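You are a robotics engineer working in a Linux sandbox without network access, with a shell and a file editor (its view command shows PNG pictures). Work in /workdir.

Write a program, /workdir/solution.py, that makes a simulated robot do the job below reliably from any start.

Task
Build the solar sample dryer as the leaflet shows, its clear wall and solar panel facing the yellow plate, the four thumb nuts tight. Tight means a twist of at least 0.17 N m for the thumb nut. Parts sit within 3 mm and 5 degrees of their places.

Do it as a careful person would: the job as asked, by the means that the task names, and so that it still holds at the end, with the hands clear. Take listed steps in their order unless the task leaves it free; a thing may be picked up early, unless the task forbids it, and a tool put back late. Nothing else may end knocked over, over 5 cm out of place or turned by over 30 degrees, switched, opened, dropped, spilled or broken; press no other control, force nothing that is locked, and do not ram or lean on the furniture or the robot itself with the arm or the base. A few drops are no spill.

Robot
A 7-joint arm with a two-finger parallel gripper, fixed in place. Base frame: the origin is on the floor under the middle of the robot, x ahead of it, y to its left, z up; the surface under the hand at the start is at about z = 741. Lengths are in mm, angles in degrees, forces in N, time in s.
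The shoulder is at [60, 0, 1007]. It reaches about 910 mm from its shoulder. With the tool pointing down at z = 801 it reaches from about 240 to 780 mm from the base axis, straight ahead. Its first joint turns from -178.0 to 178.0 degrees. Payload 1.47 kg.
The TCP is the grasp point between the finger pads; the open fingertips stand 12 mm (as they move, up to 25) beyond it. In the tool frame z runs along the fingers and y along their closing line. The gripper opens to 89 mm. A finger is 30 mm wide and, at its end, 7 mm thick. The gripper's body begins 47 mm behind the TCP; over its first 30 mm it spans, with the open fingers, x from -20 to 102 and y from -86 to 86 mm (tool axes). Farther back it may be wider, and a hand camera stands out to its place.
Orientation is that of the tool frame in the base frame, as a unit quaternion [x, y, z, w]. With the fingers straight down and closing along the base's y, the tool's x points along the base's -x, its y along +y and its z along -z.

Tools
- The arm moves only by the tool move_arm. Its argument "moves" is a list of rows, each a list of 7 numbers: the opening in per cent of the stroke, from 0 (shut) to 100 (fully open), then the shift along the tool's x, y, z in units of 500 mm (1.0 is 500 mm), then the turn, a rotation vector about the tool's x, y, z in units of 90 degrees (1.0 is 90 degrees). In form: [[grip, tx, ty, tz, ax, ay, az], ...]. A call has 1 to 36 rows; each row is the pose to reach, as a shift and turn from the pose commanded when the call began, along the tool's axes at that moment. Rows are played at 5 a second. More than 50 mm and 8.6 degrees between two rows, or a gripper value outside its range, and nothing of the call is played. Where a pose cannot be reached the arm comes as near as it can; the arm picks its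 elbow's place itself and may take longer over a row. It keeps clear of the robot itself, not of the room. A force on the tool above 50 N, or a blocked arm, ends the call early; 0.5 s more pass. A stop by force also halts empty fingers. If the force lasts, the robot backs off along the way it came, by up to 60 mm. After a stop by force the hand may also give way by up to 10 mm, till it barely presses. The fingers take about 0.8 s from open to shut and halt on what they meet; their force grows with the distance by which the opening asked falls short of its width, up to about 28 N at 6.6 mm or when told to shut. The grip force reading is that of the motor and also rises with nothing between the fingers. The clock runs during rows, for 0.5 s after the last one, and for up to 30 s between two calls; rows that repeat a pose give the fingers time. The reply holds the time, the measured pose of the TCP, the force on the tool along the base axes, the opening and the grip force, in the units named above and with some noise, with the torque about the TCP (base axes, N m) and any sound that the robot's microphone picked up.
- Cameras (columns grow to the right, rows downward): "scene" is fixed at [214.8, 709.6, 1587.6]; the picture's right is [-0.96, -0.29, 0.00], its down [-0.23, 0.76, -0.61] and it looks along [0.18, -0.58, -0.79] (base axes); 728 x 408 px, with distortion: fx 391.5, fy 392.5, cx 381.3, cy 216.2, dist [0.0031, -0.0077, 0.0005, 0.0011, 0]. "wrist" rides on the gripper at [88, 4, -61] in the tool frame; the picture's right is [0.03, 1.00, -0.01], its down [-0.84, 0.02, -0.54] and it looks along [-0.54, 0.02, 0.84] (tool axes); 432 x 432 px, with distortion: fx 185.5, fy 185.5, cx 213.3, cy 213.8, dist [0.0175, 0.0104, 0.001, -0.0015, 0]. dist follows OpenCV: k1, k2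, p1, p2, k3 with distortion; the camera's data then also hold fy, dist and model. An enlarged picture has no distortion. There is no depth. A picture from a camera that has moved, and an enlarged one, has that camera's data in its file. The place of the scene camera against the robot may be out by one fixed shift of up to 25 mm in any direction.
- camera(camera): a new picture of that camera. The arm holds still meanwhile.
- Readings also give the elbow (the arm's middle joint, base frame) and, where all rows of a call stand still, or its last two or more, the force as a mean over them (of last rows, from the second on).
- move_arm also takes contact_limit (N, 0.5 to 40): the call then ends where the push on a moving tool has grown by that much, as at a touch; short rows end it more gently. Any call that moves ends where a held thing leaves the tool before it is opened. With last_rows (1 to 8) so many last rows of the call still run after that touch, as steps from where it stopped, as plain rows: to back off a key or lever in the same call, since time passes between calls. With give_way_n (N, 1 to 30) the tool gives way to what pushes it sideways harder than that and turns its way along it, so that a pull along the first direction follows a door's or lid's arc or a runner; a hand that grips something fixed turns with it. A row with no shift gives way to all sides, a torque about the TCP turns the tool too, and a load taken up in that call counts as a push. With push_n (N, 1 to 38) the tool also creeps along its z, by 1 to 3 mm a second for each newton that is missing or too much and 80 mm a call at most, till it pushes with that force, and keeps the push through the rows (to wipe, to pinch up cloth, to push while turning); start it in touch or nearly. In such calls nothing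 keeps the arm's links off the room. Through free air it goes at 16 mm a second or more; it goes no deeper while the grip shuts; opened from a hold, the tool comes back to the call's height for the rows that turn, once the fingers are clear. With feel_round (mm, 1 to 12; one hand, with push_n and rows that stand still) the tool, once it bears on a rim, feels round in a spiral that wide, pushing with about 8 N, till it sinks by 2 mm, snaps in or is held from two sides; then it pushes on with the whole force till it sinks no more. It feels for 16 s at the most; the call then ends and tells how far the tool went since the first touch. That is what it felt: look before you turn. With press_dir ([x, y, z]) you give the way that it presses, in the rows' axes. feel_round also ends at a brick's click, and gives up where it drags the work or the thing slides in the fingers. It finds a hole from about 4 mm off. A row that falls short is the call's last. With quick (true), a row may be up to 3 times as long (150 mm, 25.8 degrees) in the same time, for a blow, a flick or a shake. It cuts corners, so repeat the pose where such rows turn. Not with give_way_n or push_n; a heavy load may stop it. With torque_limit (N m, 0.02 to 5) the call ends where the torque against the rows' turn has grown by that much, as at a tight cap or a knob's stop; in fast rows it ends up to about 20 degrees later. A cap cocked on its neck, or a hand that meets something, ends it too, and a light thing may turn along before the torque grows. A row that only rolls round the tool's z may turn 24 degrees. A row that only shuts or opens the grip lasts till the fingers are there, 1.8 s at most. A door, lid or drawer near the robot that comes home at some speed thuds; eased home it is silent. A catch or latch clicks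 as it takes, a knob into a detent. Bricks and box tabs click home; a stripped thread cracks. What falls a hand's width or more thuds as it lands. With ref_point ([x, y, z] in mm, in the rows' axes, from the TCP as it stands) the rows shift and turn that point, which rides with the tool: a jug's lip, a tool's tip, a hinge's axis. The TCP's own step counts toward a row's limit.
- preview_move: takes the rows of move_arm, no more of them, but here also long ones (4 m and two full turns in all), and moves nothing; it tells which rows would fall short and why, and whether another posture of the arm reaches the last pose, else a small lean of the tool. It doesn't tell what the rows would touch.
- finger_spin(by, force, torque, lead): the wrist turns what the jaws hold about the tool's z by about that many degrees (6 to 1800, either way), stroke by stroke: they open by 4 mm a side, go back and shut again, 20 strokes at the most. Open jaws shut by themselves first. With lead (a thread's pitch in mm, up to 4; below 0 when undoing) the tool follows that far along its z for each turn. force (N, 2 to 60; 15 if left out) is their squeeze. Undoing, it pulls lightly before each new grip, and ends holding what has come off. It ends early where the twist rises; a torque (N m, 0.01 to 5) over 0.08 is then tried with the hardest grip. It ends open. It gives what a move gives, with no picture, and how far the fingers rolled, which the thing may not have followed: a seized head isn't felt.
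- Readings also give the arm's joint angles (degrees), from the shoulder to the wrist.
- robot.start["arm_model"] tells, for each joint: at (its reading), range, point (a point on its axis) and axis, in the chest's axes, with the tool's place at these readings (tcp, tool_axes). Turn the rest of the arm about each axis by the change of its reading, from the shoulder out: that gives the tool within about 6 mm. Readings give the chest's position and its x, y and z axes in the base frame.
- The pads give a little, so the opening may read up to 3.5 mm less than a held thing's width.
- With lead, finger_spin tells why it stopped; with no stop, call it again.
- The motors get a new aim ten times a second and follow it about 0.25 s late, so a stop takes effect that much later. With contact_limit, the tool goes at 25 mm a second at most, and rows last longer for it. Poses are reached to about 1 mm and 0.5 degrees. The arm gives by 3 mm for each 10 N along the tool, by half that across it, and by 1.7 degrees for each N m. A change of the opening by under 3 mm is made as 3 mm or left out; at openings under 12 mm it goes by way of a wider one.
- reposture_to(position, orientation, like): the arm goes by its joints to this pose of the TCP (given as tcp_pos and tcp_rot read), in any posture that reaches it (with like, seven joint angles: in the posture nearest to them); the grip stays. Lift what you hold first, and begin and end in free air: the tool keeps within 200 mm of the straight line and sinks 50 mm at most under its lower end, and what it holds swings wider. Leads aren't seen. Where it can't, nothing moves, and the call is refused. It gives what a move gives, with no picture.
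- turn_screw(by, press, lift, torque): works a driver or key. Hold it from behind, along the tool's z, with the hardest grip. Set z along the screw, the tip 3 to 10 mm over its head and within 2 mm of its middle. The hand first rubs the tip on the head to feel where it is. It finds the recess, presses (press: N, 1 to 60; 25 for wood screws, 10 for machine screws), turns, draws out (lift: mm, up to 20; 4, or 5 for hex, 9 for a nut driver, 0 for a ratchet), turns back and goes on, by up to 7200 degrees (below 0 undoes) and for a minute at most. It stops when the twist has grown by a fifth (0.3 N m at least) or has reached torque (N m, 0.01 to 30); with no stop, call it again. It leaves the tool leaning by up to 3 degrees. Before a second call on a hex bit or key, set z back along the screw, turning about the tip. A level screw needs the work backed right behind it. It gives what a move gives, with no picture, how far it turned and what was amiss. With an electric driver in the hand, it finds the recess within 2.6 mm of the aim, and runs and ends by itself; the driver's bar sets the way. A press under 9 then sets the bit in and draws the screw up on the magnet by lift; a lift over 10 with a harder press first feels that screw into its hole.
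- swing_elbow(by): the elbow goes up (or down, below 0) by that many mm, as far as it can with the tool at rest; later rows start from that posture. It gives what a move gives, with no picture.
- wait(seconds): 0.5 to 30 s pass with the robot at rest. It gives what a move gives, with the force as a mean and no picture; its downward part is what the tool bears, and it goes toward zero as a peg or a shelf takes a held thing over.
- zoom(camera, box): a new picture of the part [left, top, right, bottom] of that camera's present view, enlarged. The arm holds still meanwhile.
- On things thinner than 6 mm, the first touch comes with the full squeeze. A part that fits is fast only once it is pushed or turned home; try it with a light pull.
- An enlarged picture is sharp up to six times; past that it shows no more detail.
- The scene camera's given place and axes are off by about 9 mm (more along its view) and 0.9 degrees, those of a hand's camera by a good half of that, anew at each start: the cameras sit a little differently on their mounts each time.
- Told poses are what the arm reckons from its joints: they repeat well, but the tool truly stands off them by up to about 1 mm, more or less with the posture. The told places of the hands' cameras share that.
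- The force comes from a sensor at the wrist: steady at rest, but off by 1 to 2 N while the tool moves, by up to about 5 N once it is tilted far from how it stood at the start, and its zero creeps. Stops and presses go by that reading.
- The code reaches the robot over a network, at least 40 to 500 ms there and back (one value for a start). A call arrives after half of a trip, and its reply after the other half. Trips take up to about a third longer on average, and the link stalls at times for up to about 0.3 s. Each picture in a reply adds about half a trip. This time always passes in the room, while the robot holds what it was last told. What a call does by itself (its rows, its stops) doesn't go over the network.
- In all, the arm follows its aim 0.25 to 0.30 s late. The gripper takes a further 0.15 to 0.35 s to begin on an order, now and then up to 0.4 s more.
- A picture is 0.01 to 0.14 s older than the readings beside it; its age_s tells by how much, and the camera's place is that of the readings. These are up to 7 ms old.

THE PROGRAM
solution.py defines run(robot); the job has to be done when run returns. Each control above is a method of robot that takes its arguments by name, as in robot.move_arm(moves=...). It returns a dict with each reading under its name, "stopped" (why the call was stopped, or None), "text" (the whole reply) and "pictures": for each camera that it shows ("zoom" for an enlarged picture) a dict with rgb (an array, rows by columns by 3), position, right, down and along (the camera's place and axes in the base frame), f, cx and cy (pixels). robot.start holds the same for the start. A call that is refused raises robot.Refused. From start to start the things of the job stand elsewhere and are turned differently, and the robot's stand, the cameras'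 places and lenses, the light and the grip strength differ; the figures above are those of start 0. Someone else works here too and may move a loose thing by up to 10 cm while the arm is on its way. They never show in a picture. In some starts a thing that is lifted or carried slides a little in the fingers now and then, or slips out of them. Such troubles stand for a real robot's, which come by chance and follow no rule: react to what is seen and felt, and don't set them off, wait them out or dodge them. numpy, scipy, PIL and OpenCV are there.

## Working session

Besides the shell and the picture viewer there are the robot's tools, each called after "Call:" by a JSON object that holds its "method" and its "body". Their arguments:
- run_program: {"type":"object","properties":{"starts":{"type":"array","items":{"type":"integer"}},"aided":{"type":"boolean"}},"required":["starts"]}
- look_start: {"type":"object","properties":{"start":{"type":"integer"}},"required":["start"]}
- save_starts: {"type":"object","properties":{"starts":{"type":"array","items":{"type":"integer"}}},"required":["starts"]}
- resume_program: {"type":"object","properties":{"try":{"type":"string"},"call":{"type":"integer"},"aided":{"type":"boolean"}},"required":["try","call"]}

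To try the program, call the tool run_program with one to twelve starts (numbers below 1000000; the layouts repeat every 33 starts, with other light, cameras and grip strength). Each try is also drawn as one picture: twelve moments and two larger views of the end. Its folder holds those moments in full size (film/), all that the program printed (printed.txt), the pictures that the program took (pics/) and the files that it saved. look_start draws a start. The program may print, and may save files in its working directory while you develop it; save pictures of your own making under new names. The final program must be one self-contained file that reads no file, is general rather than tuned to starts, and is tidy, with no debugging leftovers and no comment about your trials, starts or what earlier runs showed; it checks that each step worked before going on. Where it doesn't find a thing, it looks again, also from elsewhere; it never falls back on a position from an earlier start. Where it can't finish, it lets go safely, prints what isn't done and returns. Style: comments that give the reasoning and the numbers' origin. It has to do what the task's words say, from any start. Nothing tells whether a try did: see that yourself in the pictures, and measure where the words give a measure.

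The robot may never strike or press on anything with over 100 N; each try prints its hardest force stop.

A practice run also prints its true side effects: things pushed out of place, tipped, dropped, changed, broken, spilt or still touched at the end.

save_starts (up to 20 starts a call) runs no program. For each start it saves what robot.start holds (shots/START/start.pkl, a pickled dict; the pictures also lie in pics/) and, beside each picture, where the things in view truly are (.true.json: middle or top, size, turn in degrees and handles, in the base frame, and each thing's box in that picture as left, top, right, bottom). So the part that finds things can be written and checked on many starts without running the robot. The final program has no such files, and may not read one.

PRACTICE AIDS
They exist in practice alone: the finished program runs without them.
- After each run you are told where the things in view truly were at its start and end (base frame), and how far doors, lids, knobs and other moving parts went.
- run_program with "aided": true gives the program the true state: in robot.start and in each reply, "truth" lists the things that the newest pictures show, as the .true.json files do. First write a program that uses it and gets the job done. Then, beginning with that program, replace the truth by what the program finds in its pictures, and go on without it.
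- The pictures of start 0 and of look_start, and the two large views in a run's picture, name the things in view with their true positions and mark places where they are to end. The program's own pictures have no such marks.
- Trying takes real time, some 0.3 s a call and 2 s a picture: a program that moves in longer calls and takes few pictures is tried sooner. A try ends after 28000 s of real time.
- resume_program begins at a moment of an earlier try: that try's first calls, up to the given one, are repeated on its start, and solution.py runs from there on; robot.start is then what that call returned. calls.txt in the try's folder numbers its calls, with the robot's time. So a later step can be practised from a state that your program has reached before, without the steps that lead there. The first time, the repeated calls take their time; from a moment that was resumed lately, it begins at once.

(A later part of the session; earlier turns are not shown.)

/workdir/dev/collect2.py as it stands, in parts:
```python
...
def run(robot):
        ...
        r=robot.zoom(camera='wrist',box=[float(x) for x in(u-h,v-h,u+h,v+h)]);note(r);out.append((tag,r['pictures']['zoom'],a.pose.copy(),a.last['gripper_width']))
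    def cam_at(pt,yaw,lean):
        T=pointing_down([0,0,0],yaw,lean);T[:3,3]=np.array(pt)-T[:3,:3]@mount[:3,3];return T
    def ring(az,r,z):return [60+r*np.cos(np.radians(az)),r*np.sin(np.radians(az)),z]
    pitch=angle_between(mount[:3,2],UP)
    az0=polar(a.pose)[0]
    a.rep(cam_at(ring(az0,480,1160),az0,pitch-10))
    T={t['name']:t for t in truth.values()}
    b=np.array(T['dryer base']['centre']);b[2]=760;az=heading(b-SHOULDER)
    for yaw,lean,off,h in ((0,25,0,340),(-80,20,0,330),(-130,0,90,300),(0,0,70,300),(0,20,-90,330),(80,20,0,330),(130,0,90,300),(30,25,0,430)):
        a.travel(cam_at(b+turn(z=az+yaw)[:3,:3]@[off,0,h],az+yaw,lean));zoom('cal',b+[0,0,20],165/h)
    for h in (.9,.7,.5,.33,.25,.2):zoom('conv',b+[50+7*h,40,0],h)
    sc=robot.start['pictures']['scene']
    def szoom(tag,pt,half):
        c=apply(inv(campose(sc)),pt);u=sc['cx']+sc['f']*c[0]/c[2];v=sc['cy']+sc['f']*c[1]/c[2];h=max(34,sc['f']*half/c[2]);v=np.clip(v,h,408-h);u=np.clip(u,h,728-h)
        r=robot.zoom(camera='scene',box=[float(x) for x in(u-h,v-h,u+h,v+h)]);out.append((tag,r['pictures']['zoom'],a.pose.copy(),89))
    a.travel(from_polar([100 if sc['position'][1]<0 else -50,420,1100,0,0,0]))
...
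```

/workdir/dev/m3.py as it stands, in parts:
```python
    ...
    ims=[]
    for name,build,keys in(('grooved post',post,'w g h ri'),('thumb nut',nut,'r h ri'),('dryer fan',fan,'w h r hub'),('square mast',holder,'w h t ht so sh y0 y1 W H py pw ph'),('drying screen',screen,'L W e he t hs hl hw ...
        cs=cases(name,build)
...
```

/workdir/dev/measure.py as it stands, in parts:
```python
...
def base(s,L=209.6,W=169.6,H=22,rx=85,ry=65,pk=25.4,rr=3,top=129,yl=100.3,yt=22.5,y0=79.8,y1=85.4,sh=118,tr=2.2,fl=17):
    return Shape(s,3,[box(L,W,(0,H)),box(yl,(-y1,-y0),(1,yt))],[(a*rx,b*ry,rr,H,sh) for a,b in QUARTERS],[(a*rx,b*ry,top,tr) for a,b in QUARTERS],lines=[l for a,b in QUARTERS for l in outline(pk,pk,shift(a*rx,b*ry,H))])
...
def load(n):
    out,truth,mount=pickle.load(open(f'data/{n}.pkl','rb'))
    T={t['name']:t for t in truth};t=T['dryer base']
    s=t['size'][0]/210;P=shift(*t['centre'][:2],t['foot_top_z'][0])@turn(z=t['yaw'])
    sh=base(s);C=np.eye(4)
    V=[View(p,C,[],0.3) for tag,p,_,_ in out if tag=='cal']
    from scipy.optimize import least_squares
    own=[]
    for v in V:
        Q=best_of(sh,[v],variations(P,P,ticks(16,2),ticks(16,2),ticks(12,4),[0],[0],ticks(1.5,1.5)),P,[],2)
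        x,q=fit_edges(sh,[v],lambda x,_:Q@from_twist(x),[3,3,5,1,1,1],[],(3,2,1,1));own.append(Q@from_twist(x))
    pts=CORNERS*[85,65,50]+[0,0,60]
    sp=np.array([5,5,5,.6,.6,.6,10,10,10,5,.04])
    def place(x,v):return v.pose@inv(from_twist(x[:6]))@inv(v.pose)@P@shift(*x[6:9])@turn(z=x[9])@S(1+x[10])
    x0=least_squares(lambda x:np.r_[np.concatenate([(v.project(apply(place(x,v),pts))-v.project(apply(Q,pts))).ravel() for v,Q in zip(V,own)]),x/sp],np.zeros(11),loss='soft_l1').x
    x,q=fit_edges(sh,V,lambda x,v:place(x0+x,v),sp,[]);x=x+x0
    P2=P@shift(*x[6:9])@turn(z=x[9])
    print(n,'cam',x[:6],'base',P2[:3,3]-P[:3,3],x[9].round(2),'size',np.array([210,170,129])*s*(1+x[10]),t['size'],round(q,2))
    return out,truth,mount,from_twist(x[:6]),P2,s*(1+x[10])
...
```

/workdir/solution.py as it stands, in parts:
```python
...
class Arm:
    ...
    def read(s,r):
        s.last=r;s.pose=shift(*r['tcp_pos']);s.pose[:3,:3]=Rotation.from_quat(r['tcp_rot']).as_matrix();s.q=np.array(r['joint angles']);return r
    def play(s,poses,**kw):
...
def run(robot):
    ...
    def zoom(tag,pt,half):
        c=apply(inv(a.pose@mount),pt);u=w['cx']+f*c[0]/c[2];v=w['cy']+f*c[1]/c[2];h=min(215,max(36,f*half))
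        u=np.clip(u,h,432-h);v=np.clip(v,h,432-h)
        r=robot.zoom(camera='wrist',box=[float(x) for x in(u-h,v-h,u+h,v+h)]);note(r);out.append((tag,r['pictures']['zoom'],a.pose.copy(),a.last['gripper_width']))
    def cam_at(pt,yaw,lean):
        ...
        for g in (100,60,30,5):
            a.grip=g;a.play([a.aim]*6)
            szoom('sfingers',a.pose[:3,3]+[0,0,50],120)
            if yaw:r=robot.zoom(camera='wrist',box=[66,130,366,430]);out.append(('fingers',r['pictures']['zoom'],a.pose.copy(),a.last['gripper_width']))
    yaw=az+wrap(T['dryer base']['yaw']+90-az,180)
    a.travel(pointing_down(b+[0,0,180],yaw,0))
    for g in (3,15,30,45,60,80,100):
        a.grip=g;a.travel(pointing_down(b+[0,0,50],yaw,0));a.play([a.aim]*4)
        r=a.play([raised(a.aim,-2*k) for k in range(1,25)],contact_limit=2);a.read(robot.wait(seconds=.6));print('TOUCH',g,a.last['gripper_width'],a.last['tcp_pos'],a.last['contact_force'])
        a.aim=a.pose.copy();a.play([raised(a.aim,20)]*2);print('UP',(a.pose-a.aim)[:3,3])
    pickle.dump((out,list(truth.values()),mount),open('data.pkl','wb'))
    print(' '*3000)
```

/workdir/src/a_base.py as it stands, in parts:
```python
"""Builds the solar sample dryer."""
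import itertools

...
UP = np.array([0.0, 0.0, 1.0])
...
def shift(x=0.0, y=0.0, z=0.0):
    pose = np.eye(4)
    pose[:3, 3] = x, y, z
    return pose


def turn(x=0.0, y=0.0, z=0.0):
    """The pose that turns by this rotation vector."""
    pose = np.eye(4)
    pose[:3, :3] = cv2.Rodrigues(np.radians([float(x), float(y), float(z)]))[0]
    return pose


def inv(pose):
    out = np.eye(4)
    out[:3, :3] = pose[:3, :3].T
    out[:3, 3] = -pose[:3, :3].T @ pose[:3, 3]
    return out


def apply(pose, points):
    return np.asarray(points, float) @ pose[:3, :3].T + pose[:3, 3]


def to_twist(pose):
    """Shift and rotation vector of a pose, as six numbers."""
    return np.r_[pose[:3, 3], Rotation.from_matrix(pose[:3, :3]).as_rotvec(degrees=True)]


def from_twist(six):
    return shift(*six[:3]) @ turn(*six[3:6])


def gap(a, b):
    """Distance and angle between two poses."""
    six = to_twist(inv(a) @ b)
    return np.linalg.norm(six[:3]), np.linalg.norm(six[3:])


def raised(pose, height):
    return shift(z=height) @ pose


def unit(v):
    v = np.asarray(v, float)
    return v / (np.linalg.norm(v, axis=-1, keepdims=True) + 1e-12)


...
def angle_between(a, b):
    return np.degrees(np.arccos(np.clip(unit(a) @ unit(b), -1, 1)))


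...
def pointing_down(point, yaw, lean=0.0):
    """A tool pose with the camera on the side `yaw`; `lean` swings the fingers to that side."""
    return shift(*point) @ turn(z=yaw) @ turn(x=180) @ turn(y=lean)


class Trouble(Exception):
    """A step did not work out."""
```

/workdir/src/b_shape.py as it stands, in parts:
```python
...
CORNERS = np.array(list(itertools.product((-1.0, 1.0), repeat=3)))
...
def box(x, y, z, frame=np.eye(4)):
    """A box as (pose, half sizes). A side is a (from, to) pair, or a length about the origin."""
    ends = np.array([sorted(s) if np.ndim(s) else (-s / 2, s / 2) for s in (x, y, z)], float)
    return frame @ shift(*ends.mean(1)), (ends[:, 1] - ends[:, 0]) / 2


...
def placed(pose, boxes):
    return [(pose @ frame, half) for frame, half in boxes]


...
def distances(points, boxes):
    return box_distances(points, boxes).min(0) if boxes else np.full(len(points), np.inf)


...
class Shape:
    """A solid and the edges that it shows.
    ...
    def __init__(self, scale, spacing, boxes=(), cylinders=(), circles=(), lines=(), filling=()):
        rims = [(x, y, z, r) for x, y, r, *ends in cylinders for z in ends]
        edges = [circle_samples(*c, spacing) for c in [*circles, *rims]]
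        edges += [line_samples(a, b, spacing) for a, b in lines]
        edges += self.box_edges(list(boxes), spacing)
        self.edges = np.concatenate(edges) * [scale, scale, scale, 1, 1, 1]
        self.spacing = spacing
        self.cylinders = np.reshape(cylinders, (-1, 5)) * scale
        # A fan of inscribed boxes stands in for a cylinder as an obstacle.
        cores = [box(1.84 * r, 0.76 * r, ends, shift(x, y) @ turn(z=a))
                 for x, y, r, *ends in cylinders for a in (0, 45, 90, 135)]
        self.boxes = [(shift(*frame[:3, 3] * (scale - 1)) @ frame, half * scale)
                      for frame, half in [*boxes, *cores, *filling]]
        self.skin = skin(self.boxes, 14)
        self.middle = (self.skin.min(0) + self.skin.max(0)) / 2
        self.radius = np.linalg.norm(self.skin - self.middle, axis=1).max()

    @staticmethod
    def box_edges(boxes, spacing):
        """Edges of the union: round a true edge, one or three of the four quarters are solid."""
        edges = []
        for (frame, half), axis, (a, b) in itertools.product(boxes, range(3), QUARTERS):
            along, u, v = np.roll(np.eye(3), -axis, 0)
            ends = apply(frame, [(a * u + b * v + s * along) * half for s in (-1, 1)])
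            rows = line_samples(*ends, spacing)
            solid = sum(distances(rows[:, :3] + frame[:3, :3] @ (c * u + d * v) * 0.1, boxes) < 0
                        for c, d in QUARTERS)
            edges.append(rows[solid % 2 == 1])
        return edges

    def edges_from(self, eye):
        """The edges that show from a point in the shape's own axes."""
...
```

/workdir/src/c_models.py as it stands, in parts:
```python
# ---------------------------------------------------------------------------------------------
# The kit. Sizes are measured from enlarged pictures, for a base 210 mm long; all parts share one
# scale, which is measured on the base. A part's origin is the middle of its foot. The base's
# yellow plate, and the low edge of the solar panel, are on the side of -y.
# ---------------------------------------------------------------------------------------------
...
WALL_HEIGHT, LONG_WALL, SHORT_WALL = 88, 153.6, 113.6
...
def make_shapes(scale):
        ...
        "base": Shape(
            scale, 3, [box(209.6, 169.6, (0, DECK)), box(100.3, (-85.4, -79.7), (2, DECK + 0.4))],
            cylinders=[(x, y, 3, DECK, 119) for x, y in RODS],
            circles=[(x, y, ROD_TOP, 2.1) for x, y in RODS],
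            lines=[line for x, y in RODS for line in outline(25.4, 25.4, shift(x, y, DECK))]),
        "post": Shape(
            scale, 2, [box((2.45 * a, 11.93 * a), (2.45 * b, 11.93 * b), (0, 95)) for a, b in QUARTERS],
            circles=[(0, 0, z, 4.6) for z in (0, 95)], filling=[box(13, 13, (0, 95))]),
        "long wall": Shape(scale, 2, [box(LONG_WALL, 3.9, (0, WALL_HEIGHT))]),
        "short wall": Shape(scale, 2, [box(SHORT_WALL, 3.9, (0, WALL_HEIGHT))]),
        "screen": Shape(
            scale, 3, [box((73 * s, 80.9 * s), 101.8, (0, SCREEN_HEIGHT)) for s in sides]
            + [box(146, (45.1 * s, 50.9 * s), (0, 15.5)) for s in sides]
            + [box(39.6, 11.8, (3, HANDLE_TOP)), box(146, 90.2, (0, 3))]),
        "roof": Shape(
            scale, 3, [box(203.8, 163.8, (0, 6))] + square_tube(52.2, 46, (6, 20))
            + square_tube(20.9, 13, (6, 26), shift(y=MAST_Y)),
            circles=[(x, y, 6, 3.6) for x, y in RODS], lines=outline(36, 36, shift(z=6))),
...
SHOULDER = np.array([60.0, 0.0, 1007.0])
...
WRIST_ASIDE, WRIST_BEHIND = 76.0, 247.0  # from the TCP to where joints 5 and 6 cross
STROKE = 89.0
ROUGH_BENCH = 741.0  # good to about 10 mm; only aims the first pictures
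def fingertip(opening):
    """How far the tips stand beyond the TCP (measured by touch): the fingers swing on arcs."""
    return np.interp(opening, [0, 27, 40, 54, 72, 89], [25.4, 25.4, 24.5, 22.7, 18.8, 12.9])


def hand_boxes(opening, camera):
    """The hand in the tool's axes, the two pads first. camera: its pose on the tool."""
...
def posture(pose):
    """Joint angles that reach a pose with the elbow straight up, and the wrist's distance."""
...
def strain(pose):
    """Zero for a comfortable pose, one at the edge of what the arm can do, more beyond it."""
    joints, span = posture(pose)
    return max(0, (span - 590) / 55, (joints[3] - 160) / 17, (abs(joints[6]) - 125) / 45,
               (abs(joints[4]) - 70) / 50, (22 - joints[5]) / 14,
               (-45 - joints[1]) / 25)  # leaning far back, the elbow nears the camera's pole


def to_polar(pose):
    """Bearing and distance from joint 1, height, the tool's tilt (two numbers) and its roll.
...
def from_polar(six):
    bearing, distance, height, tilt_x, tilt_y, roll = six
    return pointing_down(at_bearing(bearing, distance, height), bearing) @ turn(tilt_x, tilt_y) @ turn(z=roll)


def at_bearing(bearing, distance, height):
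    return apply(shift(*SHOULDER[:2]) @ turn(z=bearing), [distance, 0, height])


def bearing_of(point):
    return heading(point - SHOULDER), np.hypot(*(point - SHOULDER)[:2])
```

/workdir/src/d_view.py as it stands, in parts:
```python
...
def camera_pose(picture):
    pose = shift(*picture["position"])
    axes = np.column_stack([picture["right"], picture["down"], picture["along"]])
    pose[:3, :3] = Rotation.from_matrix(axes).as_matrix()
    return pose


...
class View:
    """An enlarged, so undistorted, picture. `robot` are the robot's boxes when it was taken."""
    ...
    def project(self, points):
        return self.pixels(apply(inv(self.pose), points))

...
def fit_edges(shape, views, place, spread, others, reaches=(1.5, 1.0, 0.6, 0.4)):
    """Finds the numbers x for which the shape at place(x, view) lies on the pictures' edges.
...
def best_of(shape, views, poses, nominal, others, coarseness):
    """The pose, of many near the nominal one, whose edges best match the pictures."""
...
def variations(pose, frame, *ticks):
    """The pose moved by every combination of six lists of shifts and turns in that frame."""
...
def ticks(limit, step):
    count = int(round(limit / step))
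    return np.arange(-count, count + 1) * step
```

View /workdir/v/a.png

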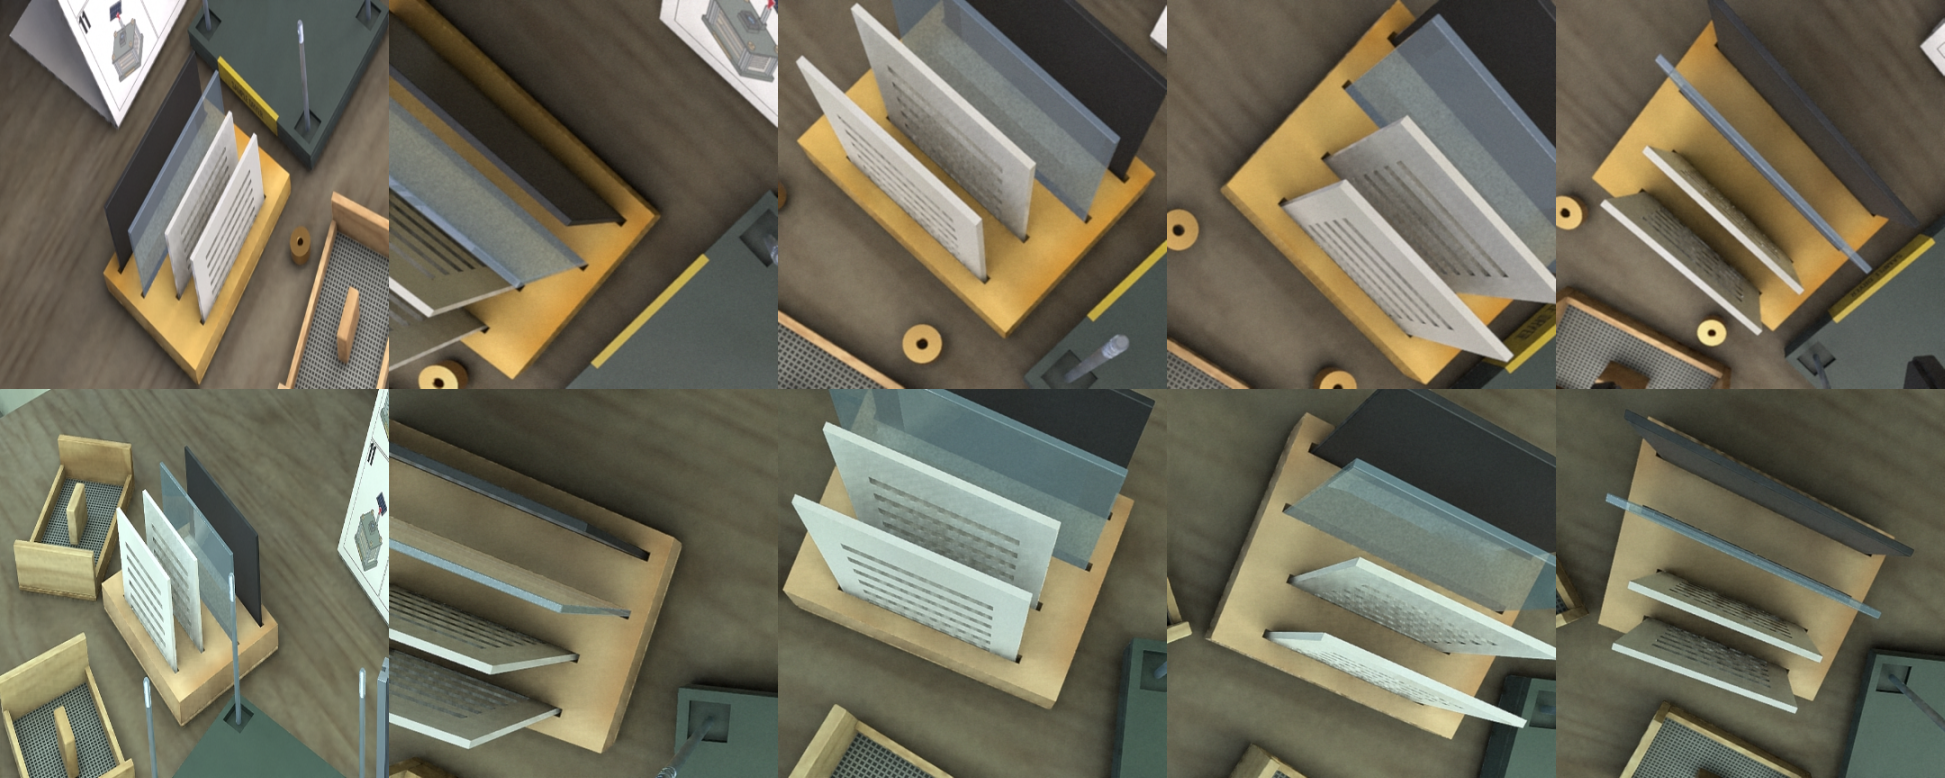

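```bash
cd /workdir && cat > tools/build.py <<'E'
"""build.py [final] [extra files]: concatenates src/*.py into solution.py; 'final' strips #DBG lines."""
import sys,glob
args=sys.argv[1:];final='final' in args;extra=[a for a in args if a!='final']
files=sorted(glob.glob('src/*.py'))+([] if final else ['dev/debug.py'])+extra
t=''.join(open(f).read().rstrip('\n')+'\n\n\n' for f in files).rstrip('\n')+'\n'
if final:t=''.join(l for l in t.splitlines(True) if '#DBG' not in l)
compile(t,'solution.py','exec');open('solution.py','w').write(t);print(len(t.splitlines()),'lines')
E
python - <<'E'
import re
p='/workdir/src/b_shape.py';t=open(p).read()
t=t.replace('''        self.skin = skin(self.boxes, 14)
        self.middle = (self.skin.min(0) + self.skin.max(0)) / 2
        self.radius = np.linalg.norm(self.skin - self.middle, axis=1).max()
''','''        self.skin = skin(self.boxes, 14)
        self.measure()

    def measure(self):
        self.middle, self.size = (self.skin.min(0) + self.skin.max(0)) / 2, np.ptp(self.skin, axis=0)
        self.radius = np.linalg.norm(self.skin - self.middle, axis=1).max()

    def joined(self, other, pose):
        """This shape with another one standing upright on it at that pose."""
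        both = copy.copy(self)
        edges = np.c_[apply(pose, other.edges[:, :3]), other.edges[:, 3:] @ pose[:3, :3].T]
        both.edges = np.r_[self.edges, edges]
        both.cylinders = np.r_[self.cylinders, other.cylinders + pose[[0, 1, 0, 2, 2], 3] * [1, 1, 0, 1, 1]]
        both.boxes = self.boxes + placed(pose, other.boxes)
        both.skin = np.r_[self.skin, apply(pose, other.skin)]
        both.measure()
        return both
''')
open(p,'w').write(t)
p='/workdir/src/a_base.py';t=open(p).read().replace('import itertools','import copy\nimport itertools');open(p,'w').write(t)
p='/workdir/src/c_models.py';t=open(p).read()
t=t.replace('''        "long wall": Shape(scale, 2, [box(LONG_WALL, 3.9, (0, WALL_HEIGHT))]),
        "short wall": Shape''','''        "black wall": Shape(scale, 2, [box(LONG_WALL, 3.9, (0, WALL_HEIGHT))]),
        "clear wall": Shape(scale, 2, [box(LONG_WALL, 3.9, (0, WALL_HEIGHT))]),
        "louvred wall": Shape''')
open(p,'w').write(t)
E
cat > src/e_arm.py <<'E'
# ---------------------------------------------------------------------------------------------
# Moving the arm and taking pictures
# ---------------------------------------------------------------------------------------------

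ROW_UNITS = np.array([500, 500, 500, 90, 90, 90])


def straight(start, goal, step=40.0):
    """Poses along a straight line, a row apart, without the start."""
    six = to_twist(inv(start) @ goal)
    count = int(max(np.linalg.norm(six[:3]) / step, np.linalg.norm(six[3:]) / 7.5)) + 1
    return [start @ from_twist(six * k / count) for k in range(1, count + 1)]


def round_robot(start, goal):
    """Poses along a way that sweeps round the robot, a row apart, without the start."""
    a, b = to_polar(start), to_polar(goal)
    probes = [from_polar(a + (b - a) * k / 8) for k in range(9)]
    count = int(8 * np.max(np.array([gap(p, q) for p, q in zip(probes, probes[1:])]) / [42, 7.5])) + 1
    return [from_polar(a + (b - a) * k / count) for k in range(1, count + 1)]


class Arm:
    """Rows count from the commanded pose, which no reading gives, so it is tracked as `aim`."""

    def __init__(self, robot):
        self.robot = robot
        self.note(robot.start)
        self.aim, self.opening = self.pose, STROKE

    def note(self, reply):
        self.reply = reply
        self.pose = shift(*reply["tcp_pos"])
        self.pose[:3, :3] = Rotation.from_quat(reply["tcp_rot"]).as_matrix()
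        self.joints, self.elbow = np.array(reply["joint angles"]), np.array(reply["elbow"])
        self.force = np.array(reply.get("mean force") or reply["contact_force"])
        self.torque, self.width = np.array(reply["ft_torque"]), reply["gripper_width"]
        return reply

    def play(self, poses, **options):
        """Plays poses as rows, and tells whether the hand got to the last one."""
        for first in range(0, len(poses), 20):  # keeps a call's turn well under half a turn
            part = poses[first:first + 20]
            rows = [[100 * self.opening / STROKE, *to_twist(inv(self.aim) @ p) / ROW_UNITS] for p in part]
            reply = self.note(self.robot.move_arm(moves=np.array(rows).tolist(), **options))
            if reply["stopped"] or max(np.divide(gap(part[-1], self.pose), (8, 3))) > 1:
                log("stopped", reply["stopped"], np.round(gap(part[-1], self.pose), 1), self.force, "" if reply["stopped"] else reply["text"])  #DBG
                # The command is left as far along the rows as the hand got.
                way = [p for a, b in zip([self.aim] + part, part) if gap(a, self.pose)[0] < 60
                       for p in [a] + straight(a, b, 0.3)]
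                self.aim = min(way, key=lambda p: sum(gap(p, self.pose)), default=self.pose)
                if sum(gap(self.aim, self.pose)) > 3:
                    self.aim = self.pose
                return False
            self.aim = part[-1]
        return True

    def line(self, goal, step=40.0, **options):
        return self.play(straight(self.aim, goal, step), **options)

    def rest(self, rows=2):
        self.play([self.aim] * rows)

    def set_opening(self, opening):
        self.opening = float(np.clip(opening, 0, STROKE))
        self.rest(3)

    def reposture(self, goal):
        """Goes to the pose with the elbow up, the posture that posture() reckons with."""
        self.note(self.robot.reposture_to(
            position=goal[:3, 3].tolist(), like=posture(goal)[0].tolist(),
            orientation=Rotation.from_matrix(goal[:3, :3]).as_quat().tolist()))
        self.aim = goal if gap(goal, self.pose)[0] < 2 else self.pose

    def link_boxes(self):
        """Generous boxes round the links, to tell what they hide from the scene camera."""
        flange = apply(self.pose, [0, 0, -WRIST_BEHIND])
        boxes = []
        for a, b in ((SHOULDER - 300 * UP, SHOULDER), (SHOULDER, self.elbow), (self.elbow, flange)):
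            frame = shift(*a) @ turn(*unit(np.cross(UP, b - a)) * angle_between(UP, b - a))
            boxes.append(box(130, 130, (-60, np.linalg.norm(b - a) + 50), frame))
        return boxes


class Cameras:
    def __init__(self, robot, arm):
        self.robot, self.arm = robot, arm
        self.lenses = robot.start["pictures"]
        self.mounts = [inv(arm.pose) @ camera_pose(self.lenses["wrist"])]
        self.mount = self.mounts[0]
        self.correction = {"wrist": np.eye(4), "scene": np.eye(4)}

    def hand(self, opening):
        return hand_boxes(opening, self.mount @ self.correction["wrist"])

    def view(self, camera, points, margin=0.0):
        """An enlarged picture that holds the points, and `margin` mm round them, as far as it can."""
        lens, arm = self.lenses[camera], self.arm
        pose = arm.pose @ self.mount if camera == "wrist" else camera_pose(lens)
        local = apply(inv(pose @ self.correction[camera]), np.atleast_2d(points))
        depth, size = np.maximum(local[:, 2:], 20), np.array(lens["rgb"].shape[1::-1])
        low = np.clip([lens["cx"], lens["cy"]] + lens["f"] * ((local[:, :2] - margin) / depth).min(0), 0, size)
        high = np.clip([lens["cx"], lens["cy"]] + lens["f"] * ((local[:, :2] + margin) / depth).max(0), 0, size)
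        half = size / 2 * np.clip(((high - low) / size).max(), 1 / 6, 0.99)  # sharp up to six times
        middle = np.clip((low + high) / 2, half + 0.1, size - half - 0.1)
        reply = self.robot.zoom(camera=camera, box=np.r_[middle - half, middle + half].tolist())
        note_truth(reply)  #DBG
        picture, tool = reply["pictures"]["zoom"], arm.pose
        if camera == "wrist":
            # The camera's pose is told with more digits than the tool's; rounding averages out.
            self.mounts.append(inv(arm.pose) @ camera_pose(picture))
            first = self.mounts[0]
            self.mount = first @ from_twist(np.mean([to_twist(inv(first) @ m) for m in self.mounts[:40]], 0))
            tool = arm.pose = camera_pose(picture) @ inv(self.mount)
        robot = placed(tool, self.hand(arm.width)) + (arm.link_boxes() if camera == "scene" else [])
        # The scene camera sees the hand's true place, which is up to a millimetre off the told one.
        return View(picture, self.correction[camera], robot, 0.15 if camera == "wrist" else 0.7)
E
cat > src/f_world.py <<'E'
# ---------------------------------------------------------------------------------------------
# What stands where
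# ---------------------------------------------------------------------------------------------

class Thing:
    def __init__(self, name, shape, pose):
        self.name, self.shape, self.pose = name, shape, pose

    @property
    def boxes(self):
        return placed(self.pose, self.shape.boxes)

    @property
    def skin(self):
        return apply(self.pose, self.shape.skin)

    @property
    def middle(self):
        return apply(self.pose, self.shape.middle)


class Body:
    """What moves with the tool, in the tool's axes: the hand and perhaps a part."""

    def __init__(self, boxes):
        self.boxes, self.skin = boxes, skin(boxes, 16)


class World:
    AMPLE = 30.0  # more room than this is never asked for

    def __init__(self):
        self.things = []
        self.set_sizes(0.96, ROUGH_BENCH)

    def set_sizes(self, scale, bench):
        self.scale, self.bench, self.shapes = scale, bench, make_shapes(scale)

    def named(self, *names):
        return [thing for thing in self.things if thing.name in names]

    def round_about(self, thing):
        """The boxes of the other things that are near enough to hide some of this one."""
        return [b for other in self.things if other is not thing
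                and np.linalg.norm(other.middle - thing.middle) < other.shape.radius + thing.shape.radius + 80
                for b in other.boxes]

    def room(self, body, pose, things):
        """The least distance of the body at that pose from the bench and those things."""
        points = apply(pose, body.skin)
        room = min(self.AMPLE, points[:, 2].min() - self.bench)
        for thing in things:
            shape, local = thing.shape, apply(inv(thing.pose), points)
            near = local[(np.abs(local - shape.middle) < shape.size / 2 + max(room, 0) + 10).all(1)]
            if len(near):
                room = min(room, distances(near, shape.boxes).min(),
                           distances(apply(inv(pose) @ thing.pose, shape.skin), body.boxes).min())
        return room

    def refit(self, thing, views, reach=0.0, swing=0.0, spread=(2, 2, 0.4, 0.1, 0.1, 2)):
        """Fits a standing thing anew, searching `reach` mm and `swing` degrees round its pose.

        Returns the pose and the share of its edges that were found.
        """
        others, frame, pose = self.round_about(thing), shift(*thing.middle), thing.pose
        if reach:
            step = max(1.2, reach / 12)
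            turns = ticks(swing, np.degrees(step / np.hypot(*thing.shape.size[:2] / 2)))
            poses = variations(pose, frame, ticks(reach, step), ticks(reach, step), [0], [0], [0], turns)
            pose = best_of(thing.shape, views, poses, pose, others, step)
        x, share = fit_edges(thing.shape, views, lambda x, _: frame @ from_twist(x) @ inv(frame) @ pose,
                             spread, others)
        return frame @ from_twist(x) @ inv(frame) @ pose, share
E
cat > dev/debug.py <<'E'
np.set_printoptions(precision=2, suppress=True, linewidth=200)
import pickle, time as _time
_S = {'n': 0, 'job': None, 'truth': []}
def log(*a):
    j = _S['job']
    print('%6.1f' % (j.arm.reply['time'] if j else 0), *[round(float(x), 2) if isinstance(x, (float, np.floating)) else x for x in a])
def note_truth(r):
    for t in r.get('truth', []):
        _S['truth'] = [u for u in _S['truth'] if u['name'] != t['name'] or np.linalg.norm(np.subtract(u['centre'], t['centre'])) > 15] + [t]
def show(tag, views, items):
    for v in views:
        im = cv2.resize(v.rgb[..., ::-1], None, fx=2, fy=2, interpolation=cv2.INTER_CUBIC)
        im = (255 * (im / 255) ** .75).astype(np.uint8)
        for k, t in enumerate(items):
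            oth = [b for u in items if u is not t for b in u.boxes]
            for p in v.edges(t.shape, t.pose, oth)[1]:
                cv2.circle(im, tuple(np.rint(((p + .5) * 2 - .5) * 16).astype(int)), 14, [(0, 0, 255), (0, 255, 0), (255, 0, 255)][k % 3], -1, cv2.LINE_AA, 4)
        _S['n'] += 1
        cv2.imwrite('d%03d_%s.jpg' % (_S['n'], tag.replace(' ', '_')), im)
E
cat shots/0/pics/*scene.json; python -c "
import pickle
out,truth,mount=pickle.load(open('/workdir/data/0.pkl','rb'))
print({k:v for k,v in out[5][1].items() if k!='rgb'})
s=pickle.load(open('/workdir/shots/0/start.pkl','rb'));print(s.keys())"; df -h /workdir | tail -1; du -sh runs
```

```text
{"position": [214.8, 709.6, 1587.6], "right": [-0.9558, -0.2939, 0.0], "down": [-0.2331, 0.7581, -0.609], "along": [0.179, -0.5821, -0.7932], "f": 391.5, "cx": 381.3, "cy": 216.2, "fy": 392.5, "dist": [0.0031, -0.0077, 0.0005, 0.0011, 0], "model": "radial", "age_s": 0.046}{'position': array([ 444.6,  -73.1, 1090.1]), 'right': array([-0.9998, -0.0147,  0.015 ]), 'down': array([-0.011 ,  0.9741,  0.2258]), 'along': array([-0.018 ,  0.2256, -0.9741]), 'f': 434.5, 'cx': 223.1, 'cy': 314.8, 'age_s': 0.038}
dict_keys(['stopped', 'text', 'time', 'tcp_pos', 'tcp_rot', 'contact_force', 'ft_torque', 'gripper_width', 'grip_force', 'joint angles', 'elbow', 'chest position', 'chest axes', 'pictures', 'arm_model'])
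/dev/vda        252G  2.6G   79G   4% /
746M	runs
```

```bash
cd /workdir && cat > src/h_plan.py <<'E'
# ---------------------------------------------------------------------------------------------
# Choosing grasps
# ---------------------------------------------------------------------------------------------

class Grasp:
    """A tool pose in a part's axes, across `width`, with the pads' lowest corner at `floor`."""

    def __init__(self, width, floor, yaw, lean, frame=np.eye(4)):
        pad = 10.0  # from the fingertips to the point of the pads that lies on the part's axis
        height = floor + pad * np.cos(np.radians(lean)) + 15 * abs(np.sin(np.radians(lean)))
        self.tool = frame @ pointing_down([0, 0, height], yaw, lean) @ shift(z=pad - fingertip(width))
        self.width, self.opening = width, min(width + 15, STROKE)
        self.cost = (lean / 35)**2


FOUR_WAYS, TWO_WAYS = (0, 90, 180, 270), (0, 180)


def grasps_of(name, scale):
    width, floor, yaws = {
        "post": (23.9, 67, FOUR_WAYS),
        "wall": (3.9, 60, TWO_WAYS),
        "screen": (11.8, 12, TWO_WAYS),  # by its handle
        "roof": (52.2, 7.5, FOUR_WAYS),  # by the fan's frame
        "nut": (24.4, 3.5, range(0, 360, 20)),
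        "fan": (43.8, 16, FOUR_WAYS),  # above the rim of the frame that it goes into
        "mast": (12, 48, FOUR_WAYS),
        "panel": (55.9, -13, TWO_WAYS),
    }[name.split()[-1]]
    frame = scaled(PANEL_FACE, scale) if name == "panel" else np.eye(4)
    return [Grasp(width * scale, floor * scale, yaw, lean, frame)
            for yaw in yaws for lean in (0, 10, 20, 30, 40, 50, -10, -20, -30, -40)]


def symmetries(name):
    """The turns that leave a part looking the same."""
    yaws = {"post": FOUR_WAYS, "fan": FOUR_WAYS, "mast": FOUR_WAYS, "nut": range(0, 360, 20),
            "roof": [0], "panel": [0]}.get(name, TWO_WAYS)
    return [turn(z=yaw) for yaw in yaws]
E
python - <<'E'
p='/workdir/src/a_base.py';t=open(p).read().replace('''def unit(v):''','''def scaled(pose, scale):
    return shift(*pose[:3, 3] * (scale - 1)) @ pose


def unit(v):''');open(p,'w').write(t)
p='/workdir/src/b_shape.py';t=open(p).read().replace('''[(shift(*frame[:3, 3] * (scale - 1)) @ frame, half * scale)
                      for frame, half in''','''[(scaled(frame, scale), half * scale) for frame, half in''');open(p,'w').write(t)
E
cat > dev/job1.py <<'E'
STEPS = ([("post", shift(x, y, POCKET_FLOOR), ROD_TOP - POCKET_FLOOR) for x, y in RODS]
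         + [("black wall", shift(0, 65, DECK), WALL_HEIGHT)]
         + [("louvred wall", shift(x, 0, DECK) @ turn(z=90), WALL_HEIGHT) for x in (-85, 85)]
         + [("screen", shift(z=z), EAVES - z) for z in (DECK, DECK + SCREEN_HEIGHT)]
         + [("clear wall", shift(0, -65, DECK), WALL_HEIGHT), ("roof", shift(z=EAVES), ROD_TOP - EAVES)]
         + [("nut", shift(x, y, ROOF_TOP), ROD_TOP - ROOF_TOP) for x, y in RODS]
         + [("fan", shift(z=ROOF_TOP), 14), ("mast", shift(0, MAST_Y, ROOF_TOP), 20),
            ("panel", shift(0, MAST_Y, ROOF_TOP + MAST_LENGTH - PANEL_BORE), PANEL_BORE)])
NAMES={'grooved post':'post','drying screen':'screen','dryer roof':'roof','dryer fan':'fan','square mast':'mast','solar panel':'panel','thumb nut':'nut','dryer base':'base'}
from scipy.optimize import least_squares
class Job:
    def __init__(s, robot):
        s.robot=robot;s.arm=Arm(robot);s.cams=Cameras(robot,s.arm);s.world=World();s.held=None;_S['job']=s;note_truth(robot.start)
    def camera_at(s,point,yaw,lean):
        pose=pointing_down([0,0,0],yaw,lean);return shift(*point-apply(pose,s.cams.mount[:3,3]))@pose
    def body(s):
        return Body(s.cams.hand(max(s.arm.width,s.arm.opening))+(placed(s.hold,s.held.shape.boxes) if s.held else []))
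    def eased(s,pose,height):
        six=to_polar(pose)
        if height<=six[2]:return pose
        six[2]=height
        while strain(from_polar(six))>max(0.8,strain(pose)) and abs(six[1]-500)>15:six[1]-=10*np.sign(six[1]-500)
        return from_polar(six)
    def travel(s,goal):
        body=s.body();things=[t for t in s.world.things if t is not s.held];start=s.arm.aim
        need=min(25,s.world.room(body,start,things),s.world.room(body,goal,things))-2
        for height in np.arange(min(start[2,3],goal[2,3]),s.world.bench+460,35):
            a,b=s.eased(start,height),s.eased(goal,height);way=round_robot(a,b)
            if all(s.world.room(body,p,things)>need for p in way):break
        if not s.arm.play(straight(start,a)+way+straight(b,goal)+[goal]):raise Trouble('way blocked')
        g=gap(goal,s.arm.pose)
        if g[0]>1.2 or g[1]>.5:log('travel off',np.round(g,2),s.arm.joints,posture(goal)[0])
    def calibrate(s,base):
        w=s.world;b=base.pose[:3,3]+20*UP;az=bearing_of(b)[0];V=[]
        for yaw,lean,off,h in ((0,25,0,340),(-80,20,0,330),(-130,0,90,300),(0,0,70,300),(0,20,-90,330),(80,20,0,330),(130,0,90,300),(30,25,0,430)):
            s.travel(s.camera_at(b+apply(turn(z=az+yaw),[off,0,h]),az+yaw,lean));V.append(s.cams.view('wrist',base.skin,25));V[-1].doubt=.3
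        P,sh=base.pose,base.shape;own=[]
        for v in V:
            Q=best_of(sh,[v],variations(P,P,ticks(16,2),ticks(16,2),ticks(12,4),[0],[0],ticks(1.5,1.5)),P,[],2)
            x,q=fit_edges(sh,[v],lambda x,_:Q@from_twist(x),[3,3,5,1,1,1],[],(3,2,1,1));own.append(Q@from_twist(x))
        pts=CORNERS*[85,65,50]+[0,0,60];sp=np.array([5,5,5,.6,.6,.6,10,10,10,5,.04])
        def place(x,v):return v.pose@inv(from_twist(x[:6]))@inv(v.pose)@P@shift(*x[6:9])@turn(z=x[9])@np.diag([1+x[10]]*3+[1])
        x0=least_squares(lambda x:np.r_[np.concatenate([(v.project(apply(place(x,v),pts))-v.project(apply(Q,pts))).ravel() for v,Q in zip(V,own)]),x/sp],np.zeros(11),loss='soft_l1').x
        x,q=fit_edges(sh,V,lambda x,v:place(x0+x,v),sp,[]);x=x+x0
        base.pose=P@shift(*x[6:9])@turn(z=x[9]);w.set_sizes(w.scale*(1+x[10]),base.pose[2,3]);base.shape=w.shapes['base'];s.cams.correction['wrist']=from_twist(x[:6])
        log('cal',x,q,w.scale,w.bench)
        s.travel(from_polar([-60,450,1080,0,0,0]))
        v=s.cams.view('scene',base.skin,50);v.doubt=.01;B=base.pose;sh=base.shape
        G=v.pose.copy();G[:3,3]=B[:3,3]
        Q=best_of(sh,[v],variations(B,G,ticks(50,2),ticks(50,2),ticks(20,20),[0],[0],[0]),B,[],2);G[:3,3]=Q[:3,3]
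        x,q=fit_edges(sh,[v],lambda x,_:G@from_twist(x)@inv(G)@Q,[5,5,15,1,1,1],[],(3,2,1.5,1,.7,.5));Q=G@from_twist(x)@inv(G)@Q
        s.cams.correction['scene']=inv(v.pose)@B@inv(Q)@v.pose;log('scene',q)
    def from_truth(s,t):
        n=NAMES.get(t['name'],t['name']);return Thing(n,s.world.shapes[n],shift(*t['centre'][:2],t['foot_top_z'][0]+s.dz)@turn(z=t['yaw']))
    def survey(s):
        w=s.world;pitch=angle_between(s.cams.mount[:3,2],UP);az0=to_polar(s.arm.pose)[0]
        s.arm.reposture(s.camera_at(at_bearing(az0,480,1160),az0,pitch-10))
        for az in (75,45,15,-15,-45):
            s.travel(s.camera_at(at_bearing(az,500,1180),az,pitch-10));s.cams.view('wrist',at_bearing(az,500,741),400)
        t=[t for t in _S['truth'] if t['name']=='dryer base'][0];s.dz=0;w.set_sizes(t['size'][0]/210,t['foot_top_z'][0])
        s.dryer=s.from_truth(t);w.things=[s.dryer];s.calibrate(s.dryer);s.dz=w.bench-t['foot_top_z'][0]
        w.things+=[s.from_truth(t) for t in _S['truth'] if t['name']!='dryer base']
        log([t.name for t in w.things])
    def cost(s,pose,grasp,things):
        st=max(strain(pose),strain(raised(pose,40)))
        if st>=1:return np.inf
        room=s.world.room(s.bodies[round(grasp.opening)],raised(pose,3),things)
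        return np.inf if room<2.5 else st**2+(to_polar(pose)[5]/200)**2+(4/room)**2
    def plan(s,thing,seat):
        G=grasps_of(thing.name,s.world.scale);s.bodies={round(G[0].opening):Body(s.cams.hand(G[0].opening))};best=(np.inf,)
        rest=[t for t in s.world.things if t is not thing]
        for g in sorted(G,key=lambda g:g.cost):
            if g.cost>best[0]:break
            c=g.cost+s.cost(thing.pose@g.tool,g,s.world.things)
            if c>=best[0]:continue
            for S in symmetries(thing.name):
                c2=c+s.cost(s.dryer.pose@seat@S@g.tool,g,rest)
                if c2<best[0]:best=(c2,g,seat@S)
        if len(best)<2:raise Trouble('no plan')
        log('plan',thing.name,best[0],to_polar(thing.pose@best[1].tool),to_polar(s.dryer.pose@best[2]@best[1].tool));return best[1:]
    def pick(s,thing,g):
        a,w=s.arm,s.world;a.opening=g.opening
        for h in (110,45):
            s.travel(raised(thing.pose@g.tool,h));V=[s.cams.view('wrist',thing.skin,15)]
            wall='wall' in thing.name
            if wall:V.append(s.cams.view('scene',thing.skin,15))
            pose,q=w.refit(thing,V,6,6,(2,2,.4,2 if wall else .1,.1,2));log('look',h,to_twist(inv(thing.pose)@pose),q);thing.pose=pose
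        show('pick '+thing.name,V,[thing])
        if q<.25:raise Trouble('gone')
        if not a.line(thing.pose@g.tool,contact_limit=6):raise Trouble('touched')
        a.set_opening(0);a.rest(2);log('width',a.width,g.width,a.reply['grip_force'],a.force,to_twist(inv(a.aim)@a.pose))
        s.hold=inv(g.tool);d=(inv(a.pose)@thing.pose)[:3,3]-s.hold[:3,3];s.hold=shift(d[0],0,d[2])@s.hold if not wall else s.hold;s.held=thing
        a.play(straight(a.aim,raised(a.aim,30),10)+straight(raised(a.aim,30),raised(a.aim,70),20));log('lifted',a.width,a.force)
    def sight(s,tag):
        a,w,t=s.arm,s.world,s.held;t.pose=a.pose@s.hold
        pts=np.r_[t.skin,s.dryer.skin[np.linalg.norm(s.dryer.skin[:,:2]-t.middle[:2],axis=1)<t.shape.radius+40]]
        V=[s.cams.view(c,pts,10) for c in('wrist','scene')];t.pose=a.pose@s.hold
        x,q=fit_edges(t.shape,V,lambda x,_:a.pose@shift(z=15)@from_twist(x)@shift(z=-15)@s.hold,[1,.3,1,.3,1.5,.3],w.round_about(t));log('hold',x,q)
        s.hold=shift(z=15)@from_twist(x)@shift(z=-15)@s.hold;t.pose=a.pose@s.hold
        pose,q=w.refit(s.dryer,V,spread=(1,1,.3,.05,.05,.5));log('dryer',to_twist(inv(s.dryer.pose)@pose),q);s.dryer.pose=pose
        show(tag+' '+t.name,V,[t,s.dryer])
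    def off(s,seat):return to_twist(inv(s.dryer.pose@seat)@s.arm.pose@s.hold)
    def insert(s,seat,entry):
        a=s.arm
        def at(h,x=0,y=0):return s.dryer.pose@seat@shift(x,y,h)@inv(s.hold)
        s.travel(at(entry+28));s.sight('over')
        a.line(at(entry+4),contact_limit=4);log('entry',s.off(seat),a.force)
        for x,y in [(0,0)]+[(r*np.cos(t),r*np.sin(t)) for r in (1,2) for t in np.radians([90,270,0,180])]:
            a.line(at(s.off(seat)[2],x,y))
            a.line(at(-3,x,y),contact_limit=5);o=s.off(seat);log('down',x,y,o,a.force,a.torque)
            if o[2]<(2 if s.held.name!='nut' else entry-1.5):break
            a.line(raised(a.aim,4))
        else:raise Trouble('stuck')
    def step(s,name,seat,entry):
        a,w=s.arm,s.world;seat=scaled(seat,w.scale);entry*=w.scale
        if not w.named(name):return log('none',name)
        t=w.named(name)[0];g,seat=s.plan(t,seat);s.pick(t,g);s.insert(seat,entry);log('joints',a.joints,posture(a.pose)[0])
        if name=='nut':
            for k in range(4):
                r=a.note(s.robot.finger_spin(by=1800,force=15,torque=.22,lead=1));log(r['text'],s.off(seat))
                if r['stopped']:break
            a.aim=a.pose
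        a.set_opening(g.opening);s.held=None;t.pose=s.dryer.pose@seat
        a.line(raised(a.aim,entry+30 if name=='screen' else 60),20)
        V=[s.cams.view(c,np.r_[t.skin,s.dryer.skin],10) for c in('wrist','scene')]
        pose,q=w.refit(s.dryer,V,spread=(1,1,.3,.05,.05,.5));log('dryer',to_twist(inv(s.dryer.pose)@pose),q);s.dryer.pose=pose;t.pose=s.dryer.pose@seat
        pose,q=w.refit(t,V,spread=(1,1,2,.5,.5,2));log('sits',to_twist(inv(t.pose)@pose),q);t.pose=pose;show('sits '+name,V,[t,s.dryer])
        w.things.remove(t);s.dryer.shape=s.dryer.shape.joined(t.shape,inv(s.dryer.pose)@t.pose)
def run(robot):
    j=Job(robot)
    try:
        j.survey()
        for st in STEPS:j.step(*st)
    except Trouble as e:log('trouble',e)
    print(' '*3000)
E
python tools/build.py dev/job1.py
```

```text
960 lines
```

Call:
{"method": "run_program", "body": {"starts": [0], "aided": true}}

```text
start 0: the program ran to its end; ended at 401 s after 279 calls; force stops 0; side effects: sd lid is still touched; picture: runs/009_start0/film.png
truly, at the start (base frame, mm): dryer base middle [445.0, -73.0, 804.0], turned -90.0 degrees; grooved post middle [285.0, -177.0, 787.0], turned 171.0 degrees; grooved post middle [433.0, -547.0, 787.0], turned 27.0 degrees; grooved post middle [508.0, -237.0, 787.0], turned 141.0 degrees; grooved post middle [293.0, -122.0, 787.0], turned -175.0 degrees; louvred wall middle [505.0, 177.0, 788.0], turned -95.0 degrees; louvred wall middle [539.0, 174.0, 788.0], turned -95.0 degrees; clear wall middle [574.0, 171.0, 788.0], turned -95.0 degrees; black wall middle [609.0, 168.0, 788.0], turned -95.0 degrees; drying screen middle [366.0, 176.0, 760.0], turned -103.0 degrees; drying screen middle [455.0, 451.0, 760.0], turned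 -126.0 degrees; dryer roof middle [340.0, -344.0, 754.0], turned 179.0 degrees; dryer fan middle [600.0, -71.0, 755.0], turned -162.0 degrees; square mast middle [389.0, -485.0, 783.0], turned -95.0 degrees; solar panel middle [517.0, -453.0, 763.0], turned -174.0 degrees; thumb nut middle [457.0, 137.0, 748.0], turned 68.0 degrees
truly, at the end (base frame, mm): dryer base middle [445.0, -73.0, 804.0], turned -90.0 degrees; grooved post middle [508.0, -155.0, 804.0], turned 178.0 degrees; grooved post middle [507.0, 9.0, 804.0], turned 93.0 degrees; grooved post middle [381.0, 8.0, 804.0], turned -179.0 degrees; grooved post middle [383.0, -156.0, 804.0], turned 180.0 degrees; louvred wall middle [444.0, 9.0, 805.0], turned -180.0 degrees; louvred wall middle [446.0, -155.0, 805.0], turned -179.0 degrees; clear wall middle [382.0, -74.0, 805.0], turned 91.0 degrees; black wall middle [508.0, -72.0, 805.0], turned 91.0 degrees; drying screen middle [446.0, -74.0, 781.0], turned 90.0 degrees; drying screen middle [445.0, -73.0, 818.0], turned 90.0 degrees; dryer roof middle [445.0, -72.0, 866.0], turned -89.0 degrees; dryer fan middle [600.0, -71.0, 755.0], turned -162.0 degrees; square mast middle [389.0, -485.0, 783.0], turned -95.0 degrees; solar panel middle [517.0, -453.0, 763.0], turned -174.0 degrees; thumb nut middle [457.0, 137.0, 748.0], turned 68.0 degrees
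```

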